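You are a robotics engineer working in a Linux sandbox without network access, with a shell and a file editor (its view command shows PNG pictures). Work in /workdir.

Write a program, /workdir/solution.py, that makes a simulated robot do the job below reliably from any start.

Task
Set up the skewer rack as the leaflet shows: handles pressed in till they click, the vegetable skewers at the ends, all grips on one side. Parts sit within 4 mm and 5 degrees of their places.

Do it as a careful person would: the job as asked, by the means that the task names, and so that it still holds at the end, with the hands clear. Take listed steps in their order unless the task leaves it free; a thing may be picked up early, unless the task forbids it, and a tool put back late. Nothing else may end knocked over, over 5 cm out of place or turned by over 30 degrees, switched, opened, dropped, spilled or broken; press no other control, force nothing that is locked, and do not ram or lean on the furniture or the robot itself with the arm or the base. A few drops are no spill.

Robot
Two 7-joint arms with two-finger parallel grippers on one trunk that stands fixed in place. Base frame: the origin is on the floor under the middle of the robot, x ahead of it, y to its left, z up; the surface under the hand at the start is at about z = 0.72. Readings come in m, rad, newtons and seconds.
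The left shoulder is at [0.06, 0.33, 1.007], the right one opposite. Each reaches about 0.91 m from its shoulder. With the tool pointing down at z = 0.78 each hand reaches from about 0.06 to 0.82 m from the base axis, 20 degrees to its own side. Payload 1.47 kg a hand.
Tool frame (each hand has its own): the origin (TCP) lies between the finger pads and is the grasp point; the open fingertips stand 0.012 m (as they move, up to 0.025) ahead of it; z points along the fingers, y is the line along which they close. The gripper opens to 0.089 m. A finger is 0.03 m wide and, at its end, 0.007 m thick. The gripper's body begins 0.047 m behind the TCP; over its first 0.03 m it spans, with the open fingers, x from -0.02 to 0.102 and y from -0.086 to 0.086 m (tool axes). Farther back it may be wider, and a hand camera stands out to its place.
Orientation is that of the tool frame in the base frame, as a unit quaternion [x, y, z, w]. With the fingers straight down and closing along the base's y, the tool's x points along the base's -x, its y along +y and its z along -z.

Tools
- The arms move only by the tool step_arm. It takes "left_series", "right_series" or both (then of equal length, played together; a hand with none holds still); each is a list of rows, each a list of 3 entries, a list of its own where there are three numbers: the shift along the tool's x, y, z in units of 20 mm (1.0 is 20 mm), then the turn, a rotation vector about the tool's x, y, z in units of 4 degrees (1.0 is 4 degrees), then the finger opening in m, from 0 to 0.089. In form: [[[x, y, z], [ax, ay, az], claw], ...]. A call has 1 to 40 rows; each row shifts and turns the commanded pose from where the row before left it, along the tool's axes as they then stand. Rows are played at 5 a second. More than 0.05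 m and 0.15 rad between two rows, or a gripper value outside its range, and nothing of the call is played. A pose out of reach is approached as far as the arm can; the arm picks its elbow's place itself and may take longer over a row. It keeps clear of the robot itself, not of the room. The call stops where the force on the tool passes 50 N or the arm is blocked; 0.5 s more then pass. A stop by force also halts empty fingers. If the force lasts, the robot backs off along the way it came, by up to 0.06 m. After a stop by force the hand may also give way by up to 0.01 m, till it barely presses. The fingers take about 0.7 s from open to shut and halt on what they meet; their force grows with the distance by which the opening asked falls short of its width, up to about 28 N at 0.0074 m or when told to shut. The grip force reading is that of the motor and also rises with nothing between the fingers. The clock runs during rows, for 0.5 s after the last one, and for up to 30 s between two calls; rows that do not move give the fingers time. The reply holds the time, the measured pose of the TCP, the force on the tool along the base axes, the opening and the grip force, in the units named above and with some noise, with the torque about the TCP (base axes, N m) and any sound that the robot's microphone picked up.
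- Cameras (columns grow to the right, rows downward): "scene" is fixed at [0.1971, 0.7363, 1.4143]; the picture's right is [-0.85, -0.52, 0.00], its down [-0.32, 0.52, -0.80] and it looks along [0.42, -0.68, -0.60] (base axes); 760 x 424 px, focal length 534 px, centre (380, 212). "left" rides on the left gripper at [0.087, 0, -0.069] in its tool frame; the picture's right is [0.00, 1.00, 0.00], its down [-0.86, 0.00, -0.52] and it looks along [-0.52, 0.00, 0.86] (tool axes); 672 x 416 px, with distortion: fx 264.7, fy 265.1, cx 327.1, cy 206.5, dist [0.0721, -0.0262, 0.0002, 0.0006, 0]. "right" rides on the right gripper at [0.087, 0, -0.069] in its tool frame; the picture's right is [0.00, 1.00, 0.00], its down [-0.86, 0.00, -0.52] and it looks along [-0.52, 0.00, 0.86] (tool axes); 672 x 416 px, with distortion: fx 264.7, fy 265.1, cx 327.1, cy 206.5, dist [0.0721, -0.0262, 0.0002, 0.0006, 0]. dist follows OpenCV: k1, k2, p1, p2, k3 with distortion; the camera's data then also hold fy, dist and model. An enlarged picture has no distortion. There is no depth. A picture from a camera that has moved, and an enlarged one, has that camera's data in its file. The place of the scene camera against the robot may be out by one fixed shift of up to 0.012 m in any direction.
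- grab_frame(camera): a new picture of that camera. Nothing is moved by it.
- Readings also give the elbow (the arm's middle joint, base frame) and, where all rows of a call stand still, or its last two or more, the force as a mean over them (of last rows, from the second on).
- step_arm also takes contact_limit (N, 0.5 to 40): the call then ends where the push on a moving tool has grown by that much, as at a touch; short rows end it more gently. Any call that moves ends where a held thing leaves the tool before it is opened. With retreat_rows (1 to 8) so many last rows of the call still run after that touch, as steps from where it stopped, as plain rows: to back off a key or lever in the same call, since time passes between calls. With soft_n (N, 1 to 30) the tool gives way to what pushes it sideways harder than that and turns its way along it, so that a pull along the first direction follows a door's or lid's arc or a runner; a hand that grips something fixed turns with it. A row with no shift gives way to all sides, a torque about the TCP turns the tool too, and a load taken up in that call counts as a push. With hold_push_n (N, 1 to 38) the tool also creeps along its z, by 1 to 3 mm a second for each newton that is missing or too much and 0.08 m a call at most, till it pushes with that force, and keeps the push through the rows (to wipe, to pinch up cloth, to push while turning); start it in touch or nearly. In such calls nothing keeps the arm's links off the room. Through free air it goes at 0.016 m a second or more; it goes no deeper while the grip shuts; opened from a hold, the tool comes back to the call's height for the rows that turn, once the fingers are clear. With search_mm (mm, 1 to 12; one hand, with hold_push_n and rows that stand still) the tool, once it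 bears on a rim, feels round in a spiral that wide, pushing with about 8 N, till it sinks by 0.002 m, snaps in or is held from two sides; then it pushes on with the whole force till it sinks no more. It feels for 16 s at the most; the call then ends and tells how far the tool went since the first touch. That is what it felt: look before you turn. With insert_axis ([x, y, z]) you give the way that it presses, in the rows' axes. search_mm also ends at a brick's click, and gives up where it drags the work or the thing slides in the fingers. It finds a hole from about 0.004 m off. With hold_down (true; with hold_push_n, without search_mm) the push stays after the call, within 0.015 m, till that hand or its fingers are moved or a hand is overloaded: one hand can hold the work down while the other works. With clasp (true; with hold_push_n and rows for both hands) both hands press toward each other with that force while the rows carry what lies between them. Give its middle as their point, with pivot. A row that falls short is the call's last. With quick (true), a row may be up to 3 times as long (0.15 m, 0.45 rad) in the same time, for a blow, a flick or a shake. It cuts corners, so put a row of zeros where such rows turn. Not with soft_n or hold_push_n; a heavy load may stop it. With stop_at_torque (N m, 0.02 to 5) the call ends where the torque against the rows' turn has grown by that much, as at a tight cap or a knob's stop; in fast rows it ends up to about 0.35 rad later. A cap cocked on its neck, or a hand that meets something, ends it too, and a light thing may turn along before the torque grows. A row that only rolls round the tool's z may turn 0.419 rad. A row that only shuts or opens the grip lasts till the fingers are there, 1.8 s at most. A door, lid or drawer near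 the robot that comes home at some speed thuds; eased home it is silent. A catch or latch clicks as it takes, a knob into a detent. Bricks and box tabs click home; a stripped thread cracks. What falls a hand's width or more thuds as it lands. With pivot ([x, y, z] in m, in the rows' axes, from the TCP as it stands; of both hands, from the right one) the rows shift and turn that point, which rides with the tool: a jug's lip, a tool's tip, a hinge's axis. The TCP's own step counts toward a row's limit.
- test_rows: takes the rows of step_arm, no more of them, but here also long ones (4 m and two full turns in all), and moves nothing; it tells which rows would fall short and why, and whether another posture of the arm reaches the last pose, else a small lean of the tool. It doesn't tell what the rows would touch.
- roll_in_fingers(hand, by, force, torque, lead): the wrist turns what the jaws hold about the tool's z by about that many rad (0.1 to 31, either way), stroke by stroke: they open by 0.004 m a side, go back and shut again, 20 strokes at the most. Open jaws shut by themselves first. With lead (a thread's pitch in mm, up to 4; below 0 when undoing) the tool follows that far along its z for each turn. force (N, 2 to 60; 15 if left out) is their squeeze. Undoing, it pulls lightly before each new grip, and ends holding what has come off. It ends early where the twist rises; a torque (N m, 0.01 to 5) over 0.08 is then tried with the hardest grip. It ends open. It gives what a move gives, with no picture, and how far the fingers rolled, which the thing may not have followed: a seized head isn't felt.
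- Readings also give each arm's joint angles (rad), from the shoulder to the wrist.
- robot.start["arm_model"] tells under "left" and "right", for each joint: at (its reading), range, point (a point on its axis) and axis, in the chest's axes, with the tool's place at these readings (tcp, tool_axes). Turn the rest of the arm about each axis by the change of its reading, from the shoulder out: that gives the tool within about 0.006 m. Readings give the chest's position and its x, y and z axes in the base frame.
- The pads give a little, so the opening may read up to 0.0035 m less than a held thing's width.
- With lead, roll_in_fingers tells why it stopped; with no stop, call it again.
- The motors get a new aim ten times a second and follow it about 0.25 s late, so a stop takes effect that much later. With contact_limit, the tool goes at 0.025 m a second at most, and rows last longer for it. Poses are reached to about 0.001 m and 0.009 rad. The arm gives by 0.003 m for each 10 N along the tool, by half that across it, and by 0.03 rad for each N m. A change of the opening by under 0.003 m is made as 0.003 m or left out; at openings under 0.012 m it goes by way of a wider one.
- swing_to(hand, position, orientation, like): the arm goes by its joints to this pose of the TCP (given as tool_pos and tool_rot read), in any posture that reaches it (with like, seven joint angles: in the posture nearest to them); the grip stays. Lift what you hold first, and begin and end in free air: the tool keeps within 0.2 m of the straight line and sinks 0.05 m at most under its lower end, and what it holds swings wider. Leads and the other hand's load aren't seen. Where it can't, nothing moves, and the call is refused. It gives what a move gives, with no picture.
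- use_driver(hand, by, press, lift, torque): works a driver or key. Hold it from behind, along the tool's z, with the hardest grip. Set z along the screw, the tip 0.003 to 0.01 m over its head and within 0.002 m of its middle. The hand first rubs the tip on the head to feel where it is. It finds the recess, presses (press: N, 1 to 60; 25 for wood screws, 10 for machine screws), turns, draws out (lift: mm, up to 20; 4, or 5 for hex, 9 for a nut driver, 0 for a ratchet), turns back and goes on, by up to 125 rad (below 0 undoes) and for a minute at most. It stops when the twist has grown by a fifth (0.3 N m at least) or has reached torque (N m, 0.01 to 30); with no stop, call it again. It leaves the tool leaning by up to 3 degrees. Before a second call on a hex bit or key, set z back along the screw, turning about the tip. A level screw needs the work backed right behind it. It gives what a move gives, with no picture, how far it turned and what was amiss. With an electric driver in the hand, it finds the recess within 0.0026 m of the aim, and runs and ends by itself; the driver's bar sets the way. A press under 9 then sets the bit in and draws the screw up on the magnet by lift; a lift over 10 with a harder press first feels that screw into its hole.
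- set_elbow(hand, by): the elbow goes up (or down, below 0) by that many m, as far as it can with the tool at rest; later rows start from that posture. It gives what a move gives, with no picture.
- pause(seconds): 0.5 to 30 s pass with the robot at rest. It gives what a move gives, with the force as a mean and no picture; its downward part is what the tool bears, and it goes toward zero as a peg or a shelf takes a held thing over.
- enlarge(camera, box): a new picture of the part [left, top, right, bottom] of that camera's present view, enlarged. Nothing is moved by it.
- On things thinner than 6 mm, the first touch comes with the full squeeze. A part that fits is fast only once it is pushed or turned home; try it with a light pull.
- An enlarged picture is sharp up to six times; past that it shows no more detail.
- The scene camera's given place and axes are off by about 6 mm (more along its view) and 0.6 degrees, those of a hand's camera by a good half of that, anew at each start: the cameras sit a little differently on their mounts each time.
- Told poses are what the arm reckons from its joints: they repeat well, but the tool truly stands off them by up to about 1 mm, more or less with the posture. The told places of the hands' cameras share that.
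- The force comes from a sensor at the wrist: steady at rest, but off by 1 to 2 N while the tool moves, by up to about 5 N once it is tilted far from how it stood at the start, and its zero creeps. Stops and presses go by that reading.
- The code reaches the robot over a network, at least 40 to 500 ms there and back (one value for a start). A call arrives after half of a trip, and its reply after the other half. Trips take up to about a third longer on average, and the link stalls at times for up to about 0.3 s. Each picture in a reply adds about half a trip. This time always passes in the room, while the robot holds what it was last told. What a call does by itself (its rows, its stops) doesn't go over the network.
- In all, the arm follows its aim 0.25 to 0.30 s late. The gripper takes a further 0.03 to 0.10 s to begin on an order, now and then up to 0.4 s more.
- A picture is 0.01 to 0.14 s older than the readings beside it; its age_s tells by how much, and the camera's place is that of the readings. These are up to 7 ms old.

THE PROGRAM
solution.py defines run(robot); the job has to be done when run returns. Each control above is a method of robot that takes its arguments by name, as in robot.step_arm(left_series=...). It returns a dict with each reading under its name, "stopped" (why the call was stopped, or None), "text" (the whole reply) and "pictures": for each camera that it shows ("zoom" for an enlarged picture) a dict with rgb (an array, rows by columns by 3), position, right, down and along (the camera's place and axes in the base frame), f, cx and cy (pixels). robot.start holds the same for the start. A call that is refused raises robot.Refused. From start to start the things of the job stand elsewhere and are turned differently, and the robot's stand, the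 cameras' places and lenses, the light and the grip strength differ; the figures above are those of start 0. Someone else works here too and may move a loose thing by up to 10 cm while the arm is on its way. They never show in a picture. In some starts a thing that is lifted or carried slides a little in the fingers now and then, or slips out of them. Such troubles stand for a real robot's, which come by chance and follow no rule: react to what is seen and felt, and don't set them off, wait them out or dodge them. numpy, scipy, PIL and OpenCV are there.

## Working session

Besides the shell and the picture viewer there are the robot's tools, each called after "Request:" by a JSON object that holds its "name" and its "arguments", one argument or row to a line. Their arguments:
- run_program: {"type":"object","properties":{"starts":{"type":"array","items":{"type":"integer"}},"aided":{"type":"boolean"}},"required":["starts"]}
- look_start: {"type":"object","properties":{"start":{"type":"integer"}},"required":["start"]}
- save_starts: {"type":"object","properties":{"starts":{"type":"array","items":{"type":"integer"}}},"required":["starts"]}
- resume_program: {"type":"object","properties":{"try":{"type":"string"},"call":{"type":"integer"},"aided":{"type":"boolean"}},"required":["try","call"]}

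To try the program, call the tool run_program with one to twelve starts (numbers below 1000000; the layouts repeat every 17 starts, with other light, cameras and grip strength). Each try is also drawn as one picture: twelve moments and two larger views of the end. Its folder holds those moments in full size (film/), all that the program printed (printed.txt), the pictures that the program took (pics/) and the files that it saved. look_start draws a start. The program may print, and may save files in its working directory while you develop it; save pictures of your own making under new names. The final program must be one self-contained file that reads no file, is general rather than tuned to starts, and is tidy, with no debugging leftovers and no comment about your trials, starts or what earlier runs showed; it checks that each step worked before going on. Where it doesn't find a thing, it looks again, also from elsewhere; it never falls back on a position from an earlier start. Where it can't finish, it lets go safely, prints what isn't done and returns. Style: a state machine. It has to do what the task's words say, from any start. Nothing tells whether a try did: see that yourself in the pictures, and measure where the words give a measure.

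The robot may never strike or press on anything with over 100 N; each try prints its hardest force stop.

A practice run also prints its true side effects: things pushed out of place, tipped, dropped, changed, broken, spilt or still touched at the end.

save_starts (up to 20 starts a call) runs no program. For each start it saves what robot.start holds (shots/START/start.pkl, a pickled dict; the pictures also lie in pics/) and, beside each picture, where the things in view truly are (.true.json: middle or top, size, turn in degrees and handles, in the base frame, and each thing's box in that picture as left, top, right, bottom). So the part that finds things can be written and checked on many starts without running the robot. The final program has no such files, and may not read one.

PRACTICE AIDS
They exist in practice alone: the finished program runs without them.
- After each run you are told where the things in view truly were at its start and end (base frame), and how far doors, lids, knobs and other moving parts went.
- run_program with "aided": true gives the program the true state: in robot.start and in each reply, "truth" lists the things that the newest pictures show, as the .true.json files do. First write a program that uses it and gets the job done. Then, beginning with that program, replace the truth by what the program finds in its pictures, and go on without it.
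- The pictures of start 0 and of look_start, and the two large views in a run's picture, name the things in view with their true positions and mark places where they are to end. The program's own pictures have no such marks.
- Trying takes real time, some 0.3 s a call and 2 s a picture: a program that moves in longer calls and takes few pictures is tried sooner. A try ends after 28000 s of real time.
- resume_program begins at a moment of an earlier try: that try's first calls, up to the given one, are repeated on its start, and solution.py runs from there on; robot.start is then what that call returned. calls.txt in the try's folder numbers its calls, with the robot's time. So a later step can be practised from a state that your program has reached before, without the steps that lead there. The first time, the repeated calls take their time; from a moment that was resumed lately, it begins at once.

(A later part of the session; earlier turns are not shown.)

View /workdir/v/a.png

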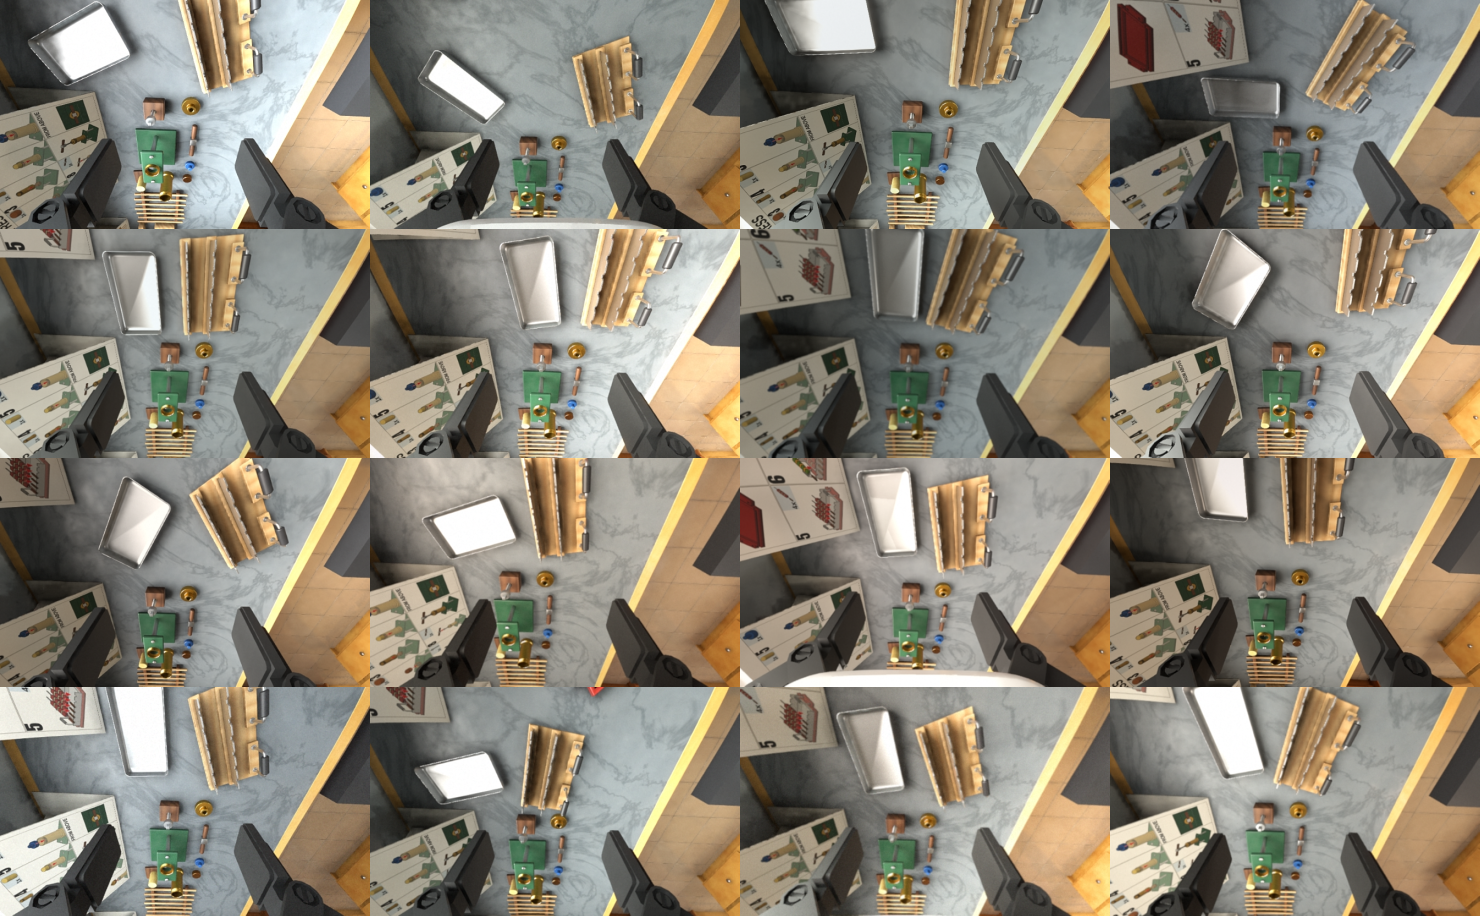

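```bash
cd /workdir && ls -la . src dev && cat src/a_geom.py src/b_arm.py
```

```text
.:
total 72
drwxr-xr-x  9 agent agent  4096 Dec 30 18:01 .
drwxr-xr-x 22 root  root   4096 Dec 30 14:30 ..
drwxr-xr-x  2 agent agent  4096 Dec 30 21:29 dev
-rw-r--r--  1 agent agent   896 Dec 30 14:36 mont.py
drwxr-xr-x  2 agent agent  4096 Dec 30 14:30 pics
drwxr-xr-x 25 agent agent  4096 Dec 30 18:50 runs
drwxr-xr-x 19 agent agent  4096 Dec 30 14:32 shots
-rw-r--r--  1 agent agent 27848 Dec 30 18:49 solution.py
drwxr-xr-x  2 agent agent  4096 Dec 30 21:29 src
drwxr-xr-x  3 agent agent  4096 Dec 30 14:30 start0
-rw-r--r--  1 agent agent   551 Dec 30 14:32 summ.py
drwxr-xr-x  2 agent agent  4096 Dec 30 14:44 v

dev:
total 80
drwxr-xr-x 2 agent agent  4096 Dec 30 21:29 .
drwxr-xr-x 9 agent agent  4096 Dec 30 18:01 ..
-rw-r--r-- 1 agent agent   510 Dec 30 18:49 data.py
-rw-r--r-- 1 agent agent   224 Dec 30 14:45 he10.npy
-rw-r--r-- 1 agent agent   337 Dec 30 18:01 lay.py
-rw-r--r-- 1 agent agent  3252 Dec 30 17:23 lib0.py
-rw-r--r-- 1 agent agent  2189 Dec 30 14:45 m1.py
-rw-r--r-- 1 agent agent  1021 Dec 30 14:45 m2.py
-rw-r--r-- 1 agent agent   294 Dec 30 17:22 m3.py
-rw-r--r-- 1 agent agent   480 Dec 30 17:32 m4.py
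-rw-r--r-- 1 agent agent  1554 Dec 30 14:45 meas.py
-rw-r--r-- 1 agent agent  1719 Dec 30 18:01 p1.py
-rw-r--r-- 1 agent agent   741 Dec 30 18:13 p2.py
-rw-r--r-- 1 agent agent 13076 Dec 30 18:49 proto.py
-rw-r--r-- 1 agent agent  1241 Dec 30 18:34 t.py
-rw-r--r-- 1 agent agent   242 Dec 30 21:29 v1.py
-rw-r--r-- 1 agent agent  2876 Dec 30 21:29 vis.py

src:
total 44
drwxr-xr-x 2 agent agent  4096 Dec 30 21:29 .
drwxr-xr-x 9 agent agent  4096 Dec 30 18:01 ..
-rw-r--r-- 1 agent agent  2142 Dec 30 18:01 a_geom.py
-rw-r--r-- 1 agent agent  6767 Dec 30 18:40 b_arm.py
-rw-r--r-- 1 agent agent 11324 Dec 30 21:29 c_dims.py
-rw-r--r-- 1 agent agent  3252 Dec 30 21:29 d1_view.py
-rw-r--r-- 1 agent agent  2520 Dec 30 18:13 e2_views.py
-rw-r--r-- 1 agent agent  2770 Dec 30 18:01 e_plan.py
"""Sets up the skewer rack: drip pan, rails, handles, lamb skewers, vegetable skewers.

The hand cameras find every thing by fitting a model of its edges and colours to their pictures.
One hand carries a part while the other watches from the side. Lengths are in metres, angles in
radians, and a pose is a 4 x 4 matrix.
"""
import itertools

import cv2
import numpy as np
from scipy.spatial.transform import Rotation

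TABLE = 0.72
UP = np.array([0.0, 0.0, 1.0])
DEG = np.pi / 180


class Setback(Exception):
    """A step did not work out."""


# ---------------------------------------------------------------------------------------- poses

def pose(x=0.0, y=0.0, z=0.0, yaw=0.0, pitch=0.0, roll=0.0):
    result = np.eye(4)
    result[:3, :3] = Rotation.from_euler("ZYX", [yaw, pitch, roll]).as_matrix()
    result[:3, 3] = x, y, z
    return result


def step(vector):
    """The pose of a shift and a rotation vector."""
    result = np.eye(4)
    result[:3, :3] = Rotation.from_rotvec(vector[3:]).as_matrix()
    result[:3, 3] = vector[:3]
    return result


def between(start, end):
    """The shift and rotation vector that lead from one pose to another, in the first one's axes."""
    relative = inverse(start) @ end
    return np.r_[relative[:3, 3], Rotation.from_matrix(relative[:3, :3]).as_rotvec()]


def inverse(frame):
    result = np.eye(4)
    result[:3, :3] = frame[:3, :3].T
    result[:3, 3] = -frame[:3, :3].T @ frame[:3, 3]
    return result


def apply(frame, points):
    return np.asarray(points, float) @ frame[:3, :3].T + frame[:3, 3]


def shifted(frame, offset):
    result = frame.copy()
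    result[:3, 3] += offset
    return result


def raised(frame, height):
    return shifted(frame, height * UP)


def heading(frame):
    return np.arctan2(frame[1, 0], frame[0, 0])


def unit(vectors):
    return vectors / np.maximum(np.linalg.norm(vectors, axis=-1, keepdims=True), 1e-12)


def near_angle(angle, centre=0.0):
    """The same angle, within half a turn of the centre."""
    return (angle - centre + np.pi) % (2 * np.pi) - np.pi + centre


def length(vector):
    return float(np.linalg.norm(vector))


# ----------------------------------------------------------------------------------------- arms

POINTING_DOWN = np.diag([-1.0, 1.0, -1.0])
WIDE_OPEN = 0.089
FINGERTIP = 0.025        # ahead of the TCP
PAD_HALF_WIDTH = 0.015
FINGER_THICKNESS = 0.007
WRIST_BEHIND = 0.2467    # the wrist lies this far behind the TCP ...
WRIST_ASIDE = 0.076      # ... and this far toward the shoulder
FULL_STRETCH = 0.638     # from shoulder to wrist
WRIST_TURN = 148 * DEG   # either way from the middle of its range
CLEAR_HEIGHT = TABLE + 0.108
HAND_OUTLINE = np.array([[0, 0.03, 0.025], [0, -0.03, 0.025], [0.11, 0, -0.05], [0.11, 0, -0.11], [0, 0.08, -0.06],
                         [0, -0.08, -0.06], [-0.05, 0, -0.12], [-0.05, 0, -0.25], [0.05, 0, -0.25]])


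def lean_and_yaw(frame):
    """Splits a tool's orientation into a lean from the vertical and a turn about it."""
    axis = np.cross(-UP, frame[:3, 2])
    lean = unit(axis) * np.arctan2(length(axis), -frame[2, 2])
    return lean, heading(Rotation.from_rotvec(-lean).as_matrix() @ frame[:3, :3] @ POINTING_DOWN)


def tool_pose(position, lean, yaw):
    result = step(np.r_[position, lean]) @ pose(yaw=yaw)
    result[:3, :3] = result[:3, :3] @ POINTING_DOWN
    return result


class Arm:
    """One arm: its latest readings, what it can reach, and its moves."""

    def __init__(self, robot, side):
        self.robot, self.side = robot, side
        self.sign = 1 if side == "left" else -1
        self.shoulder = np.array([0.06, 0.33 * self.sign, 1.007])
        self.read(robot.start)
        self.opening = min(self.width, WIDE_OPEN)
        self.clicked = False

    def read(self, reply):
        self.pose = np.eye(4)
        self.pose[:3, :3] = Rotation.from_quat(reply[f"{self.side}_tool_rot"]).as_matrix()
        self.pose[:3, 3] = reply[f"{self.side}_tool_pos"]
        self.width = reply[f"{self.side}_width"]
        self.force = np.array(reply.get(f"{self.side}_mean force", reply[f"{self.side}_wrist_force"]))
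        self.wrist_angle = reply[f"{self.side}_joint angles"][6]
        self.elbow = np.array(reply[f"{self.side}_elbow"])

    def bearing(self, frame):
        """The direction from the shoulder to the wrist, seen from above."""
        span = frame[:3, 3] - WRIST_BEHIND * frame[:3, 2] - self.shoulder
        return np.arctan2(span[1], span[0])

    def stretch(self, frame):
        """The distance from the shoulder to the wrist."""
        axis = frame[:3, 2]
        span = frame[:3, 3] - WRIST_BEHIND * axis - self.shoulder
        return length(span - WRIST_ASIDE * unit(span - axis * (span @ axis)))

    def twist(self, frame):
        """How far the last joint stands from the middle of its range."""
        return near_angle(lean_and_yaw(frame)[1] - self.bearing(frame) - np.pi)

    def strain(self, frame):
        """Nothing for a comfortable pose, 1 at a limit of the arm and endless beyond."""
        stretch, twist = self.stretch(frame), abs(self.twist(frame))
        if not 0.22 < stretch < FULL_STRETCH or twist > WRIST_TURN:
            return np.inf
        return max(0.0, 1 - (FULL_STRETCH - stretch) / 0.04) ** 2 + max(0.0, 1 - (WRIST_TURN - twist) / 0.6) ** 2

    def path(self, goals, stride, swing=0.14):
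        """The poses that lead through the goals, turning the way that the wrist allows."""
        poses = [self.pose]
        lean, yaw = lean_and_yaw(self.pose)
        yaw = near_angle(yaw, self.bearing(self.pose) + np.pi + self.sign * self.wrist_angle)
        for goal in goals:
            goal_lean, goal_yaw = lean_and_yaw(goal)
            slight = abs(near_angle(goal_yaw - yaw)) < 20 * DEG
            goal_yaw = near_angle(goal_yaw, yaw if slight else self.bearing(goal) + np.pi)
            start = np.r_[poses[-1][:3, 3], lean, yaw]
            change = np.r_[goal[:3, 3], goal_lean, goal_yaw] - start
            count = int(np.ceil(max(length(change[:3]) / stride, (length(change[3:6]) + abs(change[6])) / swing, 1)))
            shares = np.r_[0.4, np.ones(count - 1), 0.6] if count > 2 else np.ones(count)
            for done in np.cumsum(shares) / shares.sum():
                point = start + change * done
                poses.append(tool_pose(point[:3], point[3:6], point[6]))
            lean, yaw = goal_lean, goal_yaw
        return poses

    def rows(self, goals, stride, swing=0.14):
        moves = [between(*pair) for pair in itertools.pairwise(self.path(goals, stride, swing))]
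        return [[(move[:3] / 0.02).tolist(), (move[3:] / (4 * DEG)).tolist(), self.opening] for move in moves]

    def route(self, goal, load=()):
        """The goals that take the hand, and the points of its load, over everything on the table."""
        outline = np.vstack([HAND_OUTLINE, *load])
        droop = max(frame[2, 3] - apply(frame, outline)[:, 2].min() for frame in self.path([goal], 0.2, 0.3))
        height = CLEAR_HEIGHT + droop
        above = [raised(frame, height - frame[2, 3]) for frame in (self.pose, goal) if frame[2, 3] < height - 0.004]
        return above + [goal]

    def still(self, count):
        return [[[0.0] * 3, [0.0] * 3, self.opening]] * count

    def play(self, rows, **options):
        """Plays the rows and returns why they were stopped, or None."""
        for first in range(0, len(rows), 40):
            reply = self.robot.step_arm(**{f"{self.side}_series": rows[first:first + 40]}, **options)
            self.read(reply)
            self.clicked |= any(word in str(reply.get("heard", "")) for word in ("snap", "click"))
            if reply["stopped"]:
                return reply["stopped"]
        return None

    def can_go(self, *goals):
        """Asks the robot whether the arm gets through the goals."""
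        rows = self.rows(goals, stride=0.25, swing=0.6)
        try:
            return "every row is in reach" in self.robot.test_rows(**{f"{self.side}_series": rows[:40]})["text"]
        except self.robot.Refused:
            return False

    def go(self, *goals, stride=0.04):
        """Moves through free air and comes to rest."""
        stopped = self.play(self.rows(goals, stride) + self.still(1))
        if stopped:
            raise Setback(f"the {self.side} arm was {stopped}")
        if length(self.pose[:3, 3] - goals[-1][:3, 3]) > 0.012:
            raise Setback(f"the {self.side} arm fell short of {goals[-1][:3, 3].round(3)}")

    def travel(self, goal, load=(), stride=0.04):
        self.go(*self.route(goal, load), stride=stride)

    def feel(self, goal, limit=3.0, stride=0.005):
        """Moves slowly and tells whether something was touched on the way."""
        return self.play(self.rows([goal], stride), contact_limit=limit) is not None

    def grip(self, opening):
        self.opening = opening
        self.play(self.still(1))
```

```bash
cd /workdir && cat src/c_dims.py src/d1_view.py
```

```text
# ---------------------------------------------------------------------------------------- parts
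# The frame of a part lies in the middle of its foot, with x along it. That of a skewer lies in
# the middle of its grip, with x toward the tip.

BASE = (0.116, 0.082, 0.022)      # half length, half width, height
EAR = (0.140, 0.042)              # half length over the ears, half width of an ear
RECESS = (0.104, 0.060, 0.008)    # half length, half width, height of its floor
SLOT_Y = 0.071
HOLE = (0.128, 0.030)
PAN = (0.102, 0.058, 0.026)
RAIL = (0.108, 0.0015, 0.060)
NOTCHES = (-0.085, -0.051, -0.017, 0.017, 0.051, 0.085)
HANDLE_GRIP_HEIGHT = 0.068        # above the tips of the pins
FOOD = (0.047, 0.159)             # from the middle of a skewer's grip
SKEWER_TIP = 0.202

# What tells an edge (any contrast, warmer inside, darker inside) or a surface in a picture.
CONTRAST, WARMER, DARKER, RED, WOOD, GREENS, BROWN, BLACK, GREY = range(9)
X, Y, Z = np.eye(3)
CORNER, MARKING, ROUND = np.cos(45 * DEG), 0.0, -1.0


class Model:
    """What a thing looks like: points on its edges, coloured points, and boxes that hide things.

    An edge is a thin rod. It shows where its outline faces within a spread of its outward direction.
    """

    def __init__(self):
        self.edges = np.zeros((0, 13))     # point, tangent, outward, radius, spread, cue, scatter
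        self.patches = np.zeros((0, 4))    # point, cue
        self.boxes = np.zeros((0, 2, 3))

    def edge(self, start, end, cue, outward=Z, spread=CORNER, radius=0.0, scatter=0.0003, spacing=0.005):
        start, end = np.array(start, float), np.array(end, float)
        count = max(1, round(length(end - start) / spacing))
        points = start + np.outer((np.arange(count) + 0.5) / count, end - start)
        common = np.r_[unit(end - start), unit(np.array(outward, float)), radius, spread, cue, scatter]
        self.edges = np.vstack([self.edges, np.c_[points, np.tile(common, (count, 1))]])

    def rod(self, start, end, radius, cue, **options):
        self.edge(start, end, cue, spread=ROUND, radius=radius, **options)

    def ring(self, centre, axis, size, cue, facing, count=12, **options):
        """A circle; facing tells whether it is the upper (1) or lower (-1) rim of a disc, or flat (0)."""
        first = unit(np.cross(axis, (0.1, 1.0, 0.2)))
        for angle in np.arange(count) * 2 * np.pi / count:
            radial = np.cos(angle) * first + np.sin(angle) * np.cross(axis, first)
            point, half = centre + size * radial, 1e-4 * np.cross(axis, radial)
            self.edge(point - half, point + half, cue, radial + facing * axis, CORNER if facing else MARKING, **options)

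    def prism(self, corners, low, high, cue, radius=0.0, **options):
        """An upright solid over a counter-clockwise polygon, with edges rounded by the radius."""
        corners = np.c_[corners, np.zeros(len(corners))]
        sides = unit(np.roll(corners, -1, 0) - corners)
        normals = np.cross(sides, Z)
        for index, (start, end) in enumerate(zip(corners, np.roll(corners, -1, 0))):
            inset, trim = radius * normals[index], radius * sides[index]
            for level, facing in ((low + radius, -1), (high - radius, 1)):
                self.edge(start - inset + trim + level * Z, end - inset - trim + level * Z, cue,
                          normals[index] + facing * Z, radius=radius, **options)
            if np.cross(sides[index - 1], sides[index])[2] > 0.9:
                outward = normals[index - 1] + normals[index]
                self.edge(start - radius * outward + (low + radius) * Z, start - radius * outward + (high - radius) * Z,
                          cue, outward, radius=radius, **options)

    def box(self, low, high):
        self.boxes = np.concatenate([self.boxes, np.sort([low, high], axis=0)[None]])

    def paint(self, xs, ys, zs, cue):
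        self.patches = np.vstack([self.patches, [(*point, cue) for point in itertools.product(xs, ys, zs)]])

    def extent(self):
        """The corners of a box around the thing."""
        low = (self.edges[:, :3] - self.edges[:, 9:10]).min(axis=0)
        high = (self.edges[:, :3] + self.edges[:, 9:10]).max(axis=0)
        return np.array(list(itertools.product(*zip(low, high))))


def rectangle(x, y, half_length, half_width):
    return np.array([(1, -1), (1, 1), (-1, 1), (-1, -1)]) * (half_length, half_width) + (x, y)


def base_model():
    model, (body, width, top) = Model(), BASE
    half = np.array([(body, -width), (body, -EAR[1]), (EAR[0], -EAR[1]), EAR, (body, EAR[1]), (body, width)])
    model.prism(np.vstack([half, -half]), 0, top, WARMER, radius=0.0015, spacing=0.007)
    model.box((-body, -width, 0), (body, width, RECESS[2]))
    for side in (-1, 1):
        model.box((-body, side * RECESS[1], 0), (body, side * width, top))
        model.box((side * RECESS[0], -width, 0), (side * body, width, top))
        model.box((side * body, -EAR[1], 0), (side * EAR[0], EAR[1], top))
        model.paint(np.linspace(-0.1, 0.1, 12), [side * 0.078], [top], RED)
        model.paint([side * 0.11, side * 0.134], np.linspace(-0.02, 0.02, 3), [top], RED)
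        for other in (-1, 1):
            model.ring(np.array([side * HOLE[0], other * HOLE[1], top - 0.001]), Z, 0.0033, DARKER, 0, count=8)
            y = side * SLOT_Y + other * 0.002
            model.edge((-0.105, y, top - 0.001), (0.105, y, top - 0.001), DARKER, other * Y, MARKING,
                       scatter=0.0006, spacing=0.014)
    model.paint(np.linspace(-0.08, 0.08, 5), np.linspace(-0.04, 0.04, 3), [RECESS[2]], RED)
    return model


def holder_model():
    model = Model()
    model.prism(rectangle(0, 0, 0.116, 0.070), 0, 0.006, WARMER, radius=0.001, spacing=0.008)
    model.box((-0.116, -0.070, 0), (0.116, 0.070, 0.006))
    blocks = [(0, y, 0.116, 0.011) for y in (0.002, 0.057)] + [(x, -0.056, 0.042, 0.012) for x in (-0.06, 0.06)]
    for x, y, half_length, half_width in blocks:
        model.prism(rectangle(x, y, half_length, half_width), 0, 0.020, CONTRAST, radius=0.001, spacing=0.01)
        model.box((x - half_length, y - half_width, 0), (x + half_length, y + half_width, 0.020))
        model.paint(x + np.linspace(-0.9, 0.9, 6) * half_length, y + np.array([-0.007, 0.007]), [0.020], WOOD)
    model.paint(np.linspace(-0.105, 0.105, 6), (-0.026, 0.03), [0.006], WOOD)
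    return model


def pan_model():
    model, (long, wide, top), bend, wall = Model(), PAN, 0.010, 0.0007
    for angle in np.arange(4) * np.pi / 2:
        outward, along = np.round(pose(yaw=angle)[:3, :2].T)
        reach, half = abs(outward @ PAN), abs(along @ PAN) - bend
        middle = (reach - wall) * outward + (top - wall) * Z
        model.rod(middle - half * along, middle + half * along, wall, CONTRAST, scatter=0.0006, spacing=0.008)
        foot = (reach - 0.005) * outward + 0.005 * Z
        model.edge(foot - half * along, foot + half * along, CONTRAST, outward - Z, radius=0.005,
                   scatter=0.001, spacing=0.016)
        model.box(reach * outward - half * along, (reach - 0.002) * outward + half * along + top * Z)
        centre = middle + half * along - (bend - wall) * outward
        arc = [centre + (bend - wall) * (np.cos(turn) * outward + np.sin(turn) * along) for turn in np.linspace(0, np.pi / 2, 4)]
        for start, end in itertools.pairwise(arc):
            model.rod(start, end, wall, CONTRAST, scatter=0.0008)
    model.box((-long, -wide, 0), (long, wide, 0.003))
    model.paint(np.linspace(-0.08, 0.08, 5), np.linspace(-0.04, 0.04, 3), [0.003], GREY)
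    return model


def rail_model():
    model, (long, half, top) = Model(), RAIL
    notch = [(0.0075, 0), (0.0035, -0.004), (0.0035, -0.010), (-0.0035, -0.010), (-0.0035, -0.004), (-0.0075, 0)]
    outline = [(-long, 0), (long, 0), (long, top)]
    outline += [(x + dx, top + dz) for x in NOTCHES[::-1] for dx, dz in notch] + [(-long, top)]
    outline = np.array([(x, 0, z) for x, z in outline])
    for start, end in zip(outline, np.roll(outline, -1, 0)):
        outward = np.cross(Y, unit(end - start))
        for side in (-1, 1):
            model.edge(start + side * half * Y, end + side * half * Y, CONTRAST, outward + side * Y,
                       spacing=0.012 if start[2] + end[2] == 0 else 0.006)
    model.box((-long, -half, 0), (long, half, top - 0.010))
    return model


def handle_model():
    model, top, bend = Model(), HANDLE_GRIP_HEIGHT, 0.008
    model.rod((-0.021, 0, top), (0.021, 0, top), 0.008, DARKER, spacing=0.004)
    model.box((-0.022, -0.0065, top - 0.0065), (0.022, 0.0065, top + 0.0065))
    model.paint(np.linspace(-0.017, 0.017, 6), [0], [top + 0.007], BLACK)
    for side in (-1, 1):
        foot = side * HOLE[1] * X
        model.ring(np.array([side * 0.022, 0, top]), side * X, 0.0078, DARKER, 1, scatter=0.0006)
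        model.rod(foot + 0.002 * Z, foot + 0.012 * Z, 0.003, CONTRAST, spacing=0.004)
        model.rod(foot + 0.017 * Z, foot + (top - bend) * Z, 0.003, CONTRAST, spacing=0.004)
        model.ring(foot + 0.013 * Z, Z, 0.006, CONTRAST, -1)
        model.ring(foot + 0.0155 * Z, Z, 0.006, CONTRAST, 1)
        model.box(foot + (-0.0028, -0.0028, 0), foot + (0.0028, 0.0028, top - bend))
        model.box(foot + (-0.0052, -0.0052, 0.0125), foot + (0.0052, 0.0052, 0.016))
        arc = [foot + (side * bend * (np.cos(turn) - 1), 0, top + bend * (np.sin(turn) - 1)) for turn in np.linspace(0, np.pi / 3, 3)]
        for start, end in itertools.pairwise(arc):
            model.rod(start, end, 0.003, CONTRAST, scatter=0.0006)
    return model


def skewer_model(colour):
    model = Model()
    model.rod(-0.019 * X, 0.019 * X, 0.006, WARMER, spacing=0.004)
    model.box((-0.020, -0.005, -0.005), (0.020, 0.005, 0.005))
    model.paint(np.linspace(-0.016, 0.016, 9), [0], [0.005], BROWN)
    for side in (-1, 1):
        model.ring(side * 0.020 * X, side * X, 0.0057, WARMER, 1)
        for start, end in ((0.023, FOOD[0] - 0.003), (FOOD[1] + 0.004, SKEWER_TIP - 0.010)):
            model.edge((start, side * 0.0025, 0), (end, side * 0.0025, 0), CONTRAST, side * Y, MARKING, scatter=0.0006)
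    food = Model()
    food.prism(rectangle(np.mean(FOOD), 0, np.ptp(FOOD) / 2, 0.012), -0.012, 0.012, WARMER, radius=0.004, scatter=0.0015)
    model.edges = np.vstack([model.edges, food.edges])
    model.box((FOOD[0], -0.010, -0.010), (FOOD[1], 0.010, 0.010))
    model.paint(np.linspace(FOOD[0] + 0.006, FOOD[1] - 0.006, 14), [0], [0.011], colour)
    return model


def hand_model(width, with_camera):
    """Only the boxes of a gripper, for what it hides."""
    model, tip = Model(), FINGERTIP + 0.002 - 1.55 * width ** 2
    for side in (-1, 1):
        model.box((-0.017, side * (width / 2 - 0.002), tip - 0.042), (0.017, side * (width / 2 + 0.015), tip))
        model.box((-0.020, side * width / 2, -0.06), (0.020, side * (width / 2 + 0.030), tip - 0.028))
        model.box((-0.020, 0, -0.10), (0.020, side * 0.075, -0.035))
    if with_camera:
        model.box((-0.05, -0.055, -0.32), (0.05, 0.055, -0.06))
        model.box((0.03, -0.035, -0.115), (0.11, 0.035, -0.045))
    return model


MODELS = {"base": base_model(), "holder": holder_model(), "pan": pan_model(), "rail": rail_model(),
          "handle": handle_model(), "lamb": skewer_model(RED), "vegetable": skewer_model(GREENS)}


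# ------------------------------------------------------------------------------------- pictures

class Body:
    """A thing and where it is believed to be."""

    def __init__(self, model, frame):
        self.model, self.pose = model, frame

    def corners(self):
        return apply(self.pose, self.model.extent())


def hidden(points, eye, bodies):
    """Which of the points lie behind a box of the bodies, seen from the eye."""
    result = np.zeros(len(points), bool)
    for body in bodies:
        local = inverse(body.pose)
        starts, end = apply(local, points)[:, None], apply(local, eye)
        rays = np.where(abs(end - starts) < 1e-9, 1e-9, end - starts)
        enter = (body.model.boxes[:, 0] + 0.0009 - starts) / rays
        leave = (body.model.boxes[:, 1] - 0.0009 - starts) / rays
        first, last = np.minimum(enter, leave).max(axis=2), np.maximum(enter, leave).min(axis=2)
        result |= (np.maximum(first, 0) < np.minimum(last, 1)).any(axis=1)
    return result


def ramp(values, low, high):
    return np.clip((values - low) / (high - low), 0, 1)


class View:
    """A picture without distortion, the camera that took it, and the hands that may be in the way."""

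    def __init__(self, picture, mount, hands):
        self.told = np.eye(4)
        self.told[:3, :3] = Rotation.from_matrix(np.c_[picture["right"], picture["down"], picture["along"]]).as_matrix()
        self.told[:3, 3] = picture["position"]
        self.mount, self.slip, self.hands = mount, Body(None, np.eye(4)), hands
        self.focal, self.centre = picture["f"], np.array([picture["cx"], picture["cy"]])
        self.rgb = cv2.GaussianBlur(np.asarray(picture["rgb"], np.float32) / 255, (0, 0), 0.8)
        self.size = np.array(self.rgb.shape[1::-1])
        self.cache = {}

    @property
    def pose(self):
        """The told pose, corrected for how the camera sits and for how the arm stood."""
        return self.told @ self.mount.pose @ self.slip.pose

    def project(self, points):
        """The pixels of the points, and their depths."""
        local = apply(inverse(self.pose), points)
        depth = np.maximum(local[..., 2], 1e-3)
        return self.focal * local[..., :2] / depth[..., None] + self.centre, depth

    def shows(self, points, bodies):
        pixels, depth = self.project(points)
        inside = ((pixels > 3) & (pixels < self.size - 4)).all(axis=1) & (depth > 0.02)
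        inside[inside] = ~hidden(points[inside], self.pose[:3, 3], bodies)
        return inside

    def outline(self, body):
        """The points of a body's edges that face the right way, their outward normals, cues and scatters."""
        edges, turn = body.model.edges, body.pose[:3, :3].T
        axes, tangents = apply(body.pose, edges[:, :3]), edges[:, 3:6] @ turn
        across = np.cross(tangents, unit(self.pose[:3, 3] - axes))
        clear = np.tile(np.linalg.norm(across, axis=1) > 0.25, 2)
        edges, axes, normals = np.tile(edges, (2, 1)), np.tile(axes, (2, 1)), unit(np.vstack([across, -across]))
        keep = clear & (np.sum(normals * (edges[:, 6:9] @ turn), axis=1) > edges[:, 10] - 1e-3)
        return (axes + edges[:, 9:10] * normals)[keep], normals[keep], edges[keep, 11].astype(int), edges[keep, 12]
```

```bash
cd /workdir && cat src/e_plan.py src/e2_views.py dev/data.py dev/vis.py
```

```text
# -------------------------------------------------------------------------- how to hold a part

def wall_hold(x, y, top, depth, flip, pitch):
    """The tool's pose on an upright wall; the pads' lowest corner is this deep below its top."""
    frame = pose(x, y, top - depth + PAD_HALF_WIDTH * abs(np.sin(pitch)), flip, 0, np.pi)
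    return frame @ pose(x=0.4 * depth * np.sin(pitch), pitch=pitch) @ pose(z=-FINGERTIP)


def bar_hold(x, z, overlap, flip, pitch, roll):
    """The tool's pose on a level bar; the fingertips reach this far past its axis."""
    return pose(x, 0, z, flip, 0, np.pi + roll) @ pose(pitch=pitch) @ pose(z=overlap - FINGERTIP)


def holds(kind):
    """The ways to hold a part, as (cost, pose of the tool in the part's frame)."""
    flips, found = (0.0, np.pi), []
    if kind == "pan":
        for side, flip, pitch, x in itertools.product((-1, 1), flips, range(0, 45, 5), (0, 0.02, 0.04)):
            depth = 0.017 + 0.005 * np.sin(pitch * DEG)
            hold = wall_hold(-x * np.cos(flip), side * 0.057, PAN[2], depth, flip, pitch * DEG)
            found.append(((pitch / 25) ** 2 + (x / 0.025) ** 2, hold))
    elif kind == "rail":
        for flip, pitch in itertools.product(flips, range(-10, 40, 5)):
            found.append(((pitch / 20) ** 2, wall_hold(0, 0, RAIL[2], 0.029, flip, pitch * DEG)))
    elif kind == "handle":
        for flip, pitch, roll in itertools.product(flips, range(-10, 25, 5), range(-30, 35, 5)):
            hold = bar_hold(0, HANDLE_GRIP_HEIGHT, 0.019, flip, pitch * DEG, roll * DEG)
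            found.append(((pitch / 15) ** 2 + (roll / 15) ** 2, hold))
    else:
        for pitch, roll in itertools.product(range(0, 20, 4), range(-16, 20, 4)):
            overlap = 0.009 - PAD_HALF_WIDTH * np.sin(pitch * DEG) - 0.018 * abs(np.sin(roll * DEG))
            if overlap > 0.0038:
                found.append(((pitch / 12) ** 2 + (roll / 12) ** 2, bar_hold(0.002, 0, overlap, 0, pitch * DEG, roll * DEG)))
    return sorted(found, key=lambda entry: entry[0])


def effort(arm, frame):
    """The strain of working at a pose and just above it."""
    return max(arm.strain(frame), arm.strain(raised(frame, 0.08)))


def ranked_plans(arm, kind, source, places):
    """The (cost, hold, place) that take a part from its source to one of the places, best first."""
    plans = []
    for cost, hold in holds(kind):
        cost += effort(arm, source @ hold)
        if np.isfinite(cost):
            for index, place in enumerate(places):
                turn = abs(arm.twist(place @ hold) - arm.twist(source @ hold))
                plans.append((cost + effort(arm, place @ hold) + 0.1 * turn, hold, index))
    return sorted((plan for plan in plans if np.isfinite(plan[0])), key=lambda plan: plan[0])


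# ------------------------------------------------------------------------------ where to look from

CAMERA_PLACE = np.array([0.087, 0.0, -0.069])                # in the tool's frame
SIGHT = np.array([-np.sin(16 * DEG), 0.0, np.cos(16 * DEG)])  # the middle of what the fingers leave free


def sighted(orientation, target, distance):
    """The tool's pose, turned as given, from which its camera has the target in clear sight."""
    frame = orientation.copy()
    frame[:3, 3] = target - orientation[:3, :3] @ (CAMERA_PLACE + distance * SIGHT)
    return frame


def view_from_above(arm, target, distance, twist, lean=0.0):
    """A pose that looks down on the target, leaning outward no more than the reach needs."""
    span = target - arm.shoulder
    bearing = np.arctan2(span[1], span[0])
    across = np.array([np.sin(bearing), -np.cos(bearing), 0.0])
    for angle in np.arange(lean, 56 * DEG, 5 * DEG):
        frame = sighted(tool_pose(target, across * angle, bearing + np.pi + twist), target, distance)
        if arm.strain(frame) < 0.6:
            return frame
    raise Setback(f"the {arm.side} arm cannot look at that place")


def side_views(arm, work, along):
    """Poses that watch, from the arm's own side, a tool at work on a part lying along a direction; best first."""
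    target = np.r_[work[:2, 3], TABLE + 0.045]
    worker = apply(work, np.vstack([HAND_OUTLINE, np.zeros(3)]))
    found = []
    for azimuth, elevation, spin in itertools.product(range(40, 170, 10), (40, 48), range(-180, 180, 20)):
        azimuth, elevation = arm.sign * azimuth * DEG, elevation * DEG
        level = pose(yaw=azimuth + np.pi, pitch=elevation, roll=spin * DEG)
        frame = sighted(level @ pose(pitch=-np.pi / 2 - 16 * DEG) @ pose(roll=np.pi), target, 0.32)
        outline = apply(frame, HAND_OUTLINE)
        wrist = frame[:3, 3] - WRIST_BEHIND * frame[:3, 2]
        room = np.linalg.norm(outline[:, None, :2] - worker[None, :, :2], axis=2).min()
        if (outline[:, 2].min() < CLEAR_HEIGHT + 0.015 or outline[:, 0].max() > 0.8 or room < 0.09
                or arm.sign * wrist[1] < 0.15 or arm.stretch(frame) < 0.28):
            continue
        end_on = abs(np.cos(azimuth) * along[0] + np.sin(azimuth) * along[1])
        swing = abs(arm.twist(frame) - arm.twist(arm.pose))
        found.append((4 * end_on ** 4 + arm.strain(frame) + 0.3 * abs(np.sin(spin * DEG)) + 0.1 * swing, frame))
    return [frame for cost, frame in sorted(found, key=lambda entry: entry[0]) if np.isfinite(cost)]


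import pickle,glob,re,os,numpy as np
from PIL import Image
def load(run,start='*'):
    d=glob.glob(f'/workdir/runs/{run:03d}_start{start}')[0]
    log=pickle.load(open(d+'/log.pkl','rb'))
    fs=sorted([f for f in glob.glob(d+'/pics/*.png') if not os.path.basename(f).startswith('000')],key=lambda f:int(os.path.basename(f).split('_')[0]))
    assert len(fs)==len(log),(len(fs),len(log))
    for e,f in zip(log,fs): e['file']=f
    return log
def rgb(e): return np.array(Image.open(e['file']).convert('RGB'))
import sys,glob; sys.path.insert(0,'/workdir/dev'); sys.path.insert(0,'/workdir')
from data import *; from mont import mont
import time,json
for f in ['a_geom','b_arm','c_dims']+sorted(os.path.basename(x)[:-3] for x in glob.glob('/workdir/src/d?_*.py')): exec(compile(open(f'/workdir/src/{f}.py').read(),f,'exec'))
np.set_printoptions(precision=2,suppress=True,linewidth=200)
NAMES={'base':'rack base','pan':'drip pan','rail':'notched rail','handle':'rack handle','lamb':'lamb skewer','vegetable':'vegetable skewer','holder':'rail holder'}
RUNS=[(7,11)]+[(9,s) for s in (9,14,18,21)]+[(10,s) for s in (17,19,20,22,23,24,25,27,29,30,32,33)]
def K(k): return 'vegetable' if k=='veg' else k
def tpose(kind,t,like=None):
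    c=t['centre']; y=t['yaw']*DEG
    if kind in('handle','lamb','vegetable'): y+=np.pi/2
    if kind!='holder':
        ref=0 if like is None else heading(like)
        y=ref+near_angle(2*(y-ref))/2
    if kind in('lamb','vegetable'): return pose(c[0],c[1],c[2],y)@pose(-0.091)
    return pose(c[0],c[1],c[2]-{'base':.011,'pan':.013,'rail':.030,'handle':.038,'holder':.01}[kind],y)
def truths(e,kind,like=None): return [tpose(kind,t,like) for t in e['truth'] if NAMES[kind] in t['name']]
def tnear(e,kind,P):
    c=[(length(tpose(kind,t,P)[:3,3]-P[:3,3]),i,t) for i,t in enumerate(e['truth']) if NAMES[kind] in t['name']]
    return (tpose(kind,min(c)[2],P),min(c)[2]) if c else (None,None)
def mkview(e,mounts):
    pic=dict(e['cam']); im=rgb(e)
    if 'dist' in pic:
        Kk=np.array([[pic['f'],0,pic['cx']],[0,pic['fy'],pic['cy']],[0,0,1]]); Kn=Kk.copy(); Kn[1,1]=pic['f']
        m=cv2.initUndistortRectifyMap(Kk,np.array(pic['dist']),None,Kn,im.shape[1::-1],cv2.CV_32FC1); im=cv2.remap(im,*m,cv2.INTER_CUBIC,borderMode=cv2.BORDER_REPLICATE)
    pic['rgb']=im
    v=View(pic,mounts[e['side']],[Body(hand_model(w,s!=e['side']),P) for s,(P,w) in e['tools'].items()]); v.raw=im; v.e=e; return v
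def newmounts(): return {s:Body(None,np.eye(4)) for s in('left','right')}
def draw(v,bodies,others=(),S=2,crop=None):
    im=cv2.resize(v.raw,None,fx=S,fy=S,interpolation=cv2.INTER_CUBIC).copy()
    for b in bodies:
        P,N,C,_=v.outline(b); ok=v.shows(P,list(bodies)+list(others)+v.hands)
        uv=(v.project(P)[0]+0.5)*S-0.5
        for p,c in zip(uv[ok],C[ok]): cv2.circle(im,tuple(np.round(p*8).astype(int)),9,[(255,255,0),(0,255,255),(0,255,0)][c],-1,cv2.LINE_AA,3)
    if crop is not None:
        uv=v.project(crop)[0]*S; lo=np.clip(uv.min(0)-25,0,None).astype(int); hi=(uv.max(0)+25).astype(int); im=im[lo[1]:hi[1],lo[0]:hi[0]]
    return im
def sheet(ims,out='/workdir/v/a.png',cols=2):
    w=max(i.shape[1] for i in ims); h=max(i.shape[0] for i in ims); M=np.zeros((h*((len(ims)+cols-1)//cols),w*cols,3),np.uint8)
    for k,i in enumerate(ims): M[k//cols*h:k//cols*h+i.shape[0],k%cols*w:k%cols*w+i.shape[1]]=i
    Image.fromarray(M).save(out)
```

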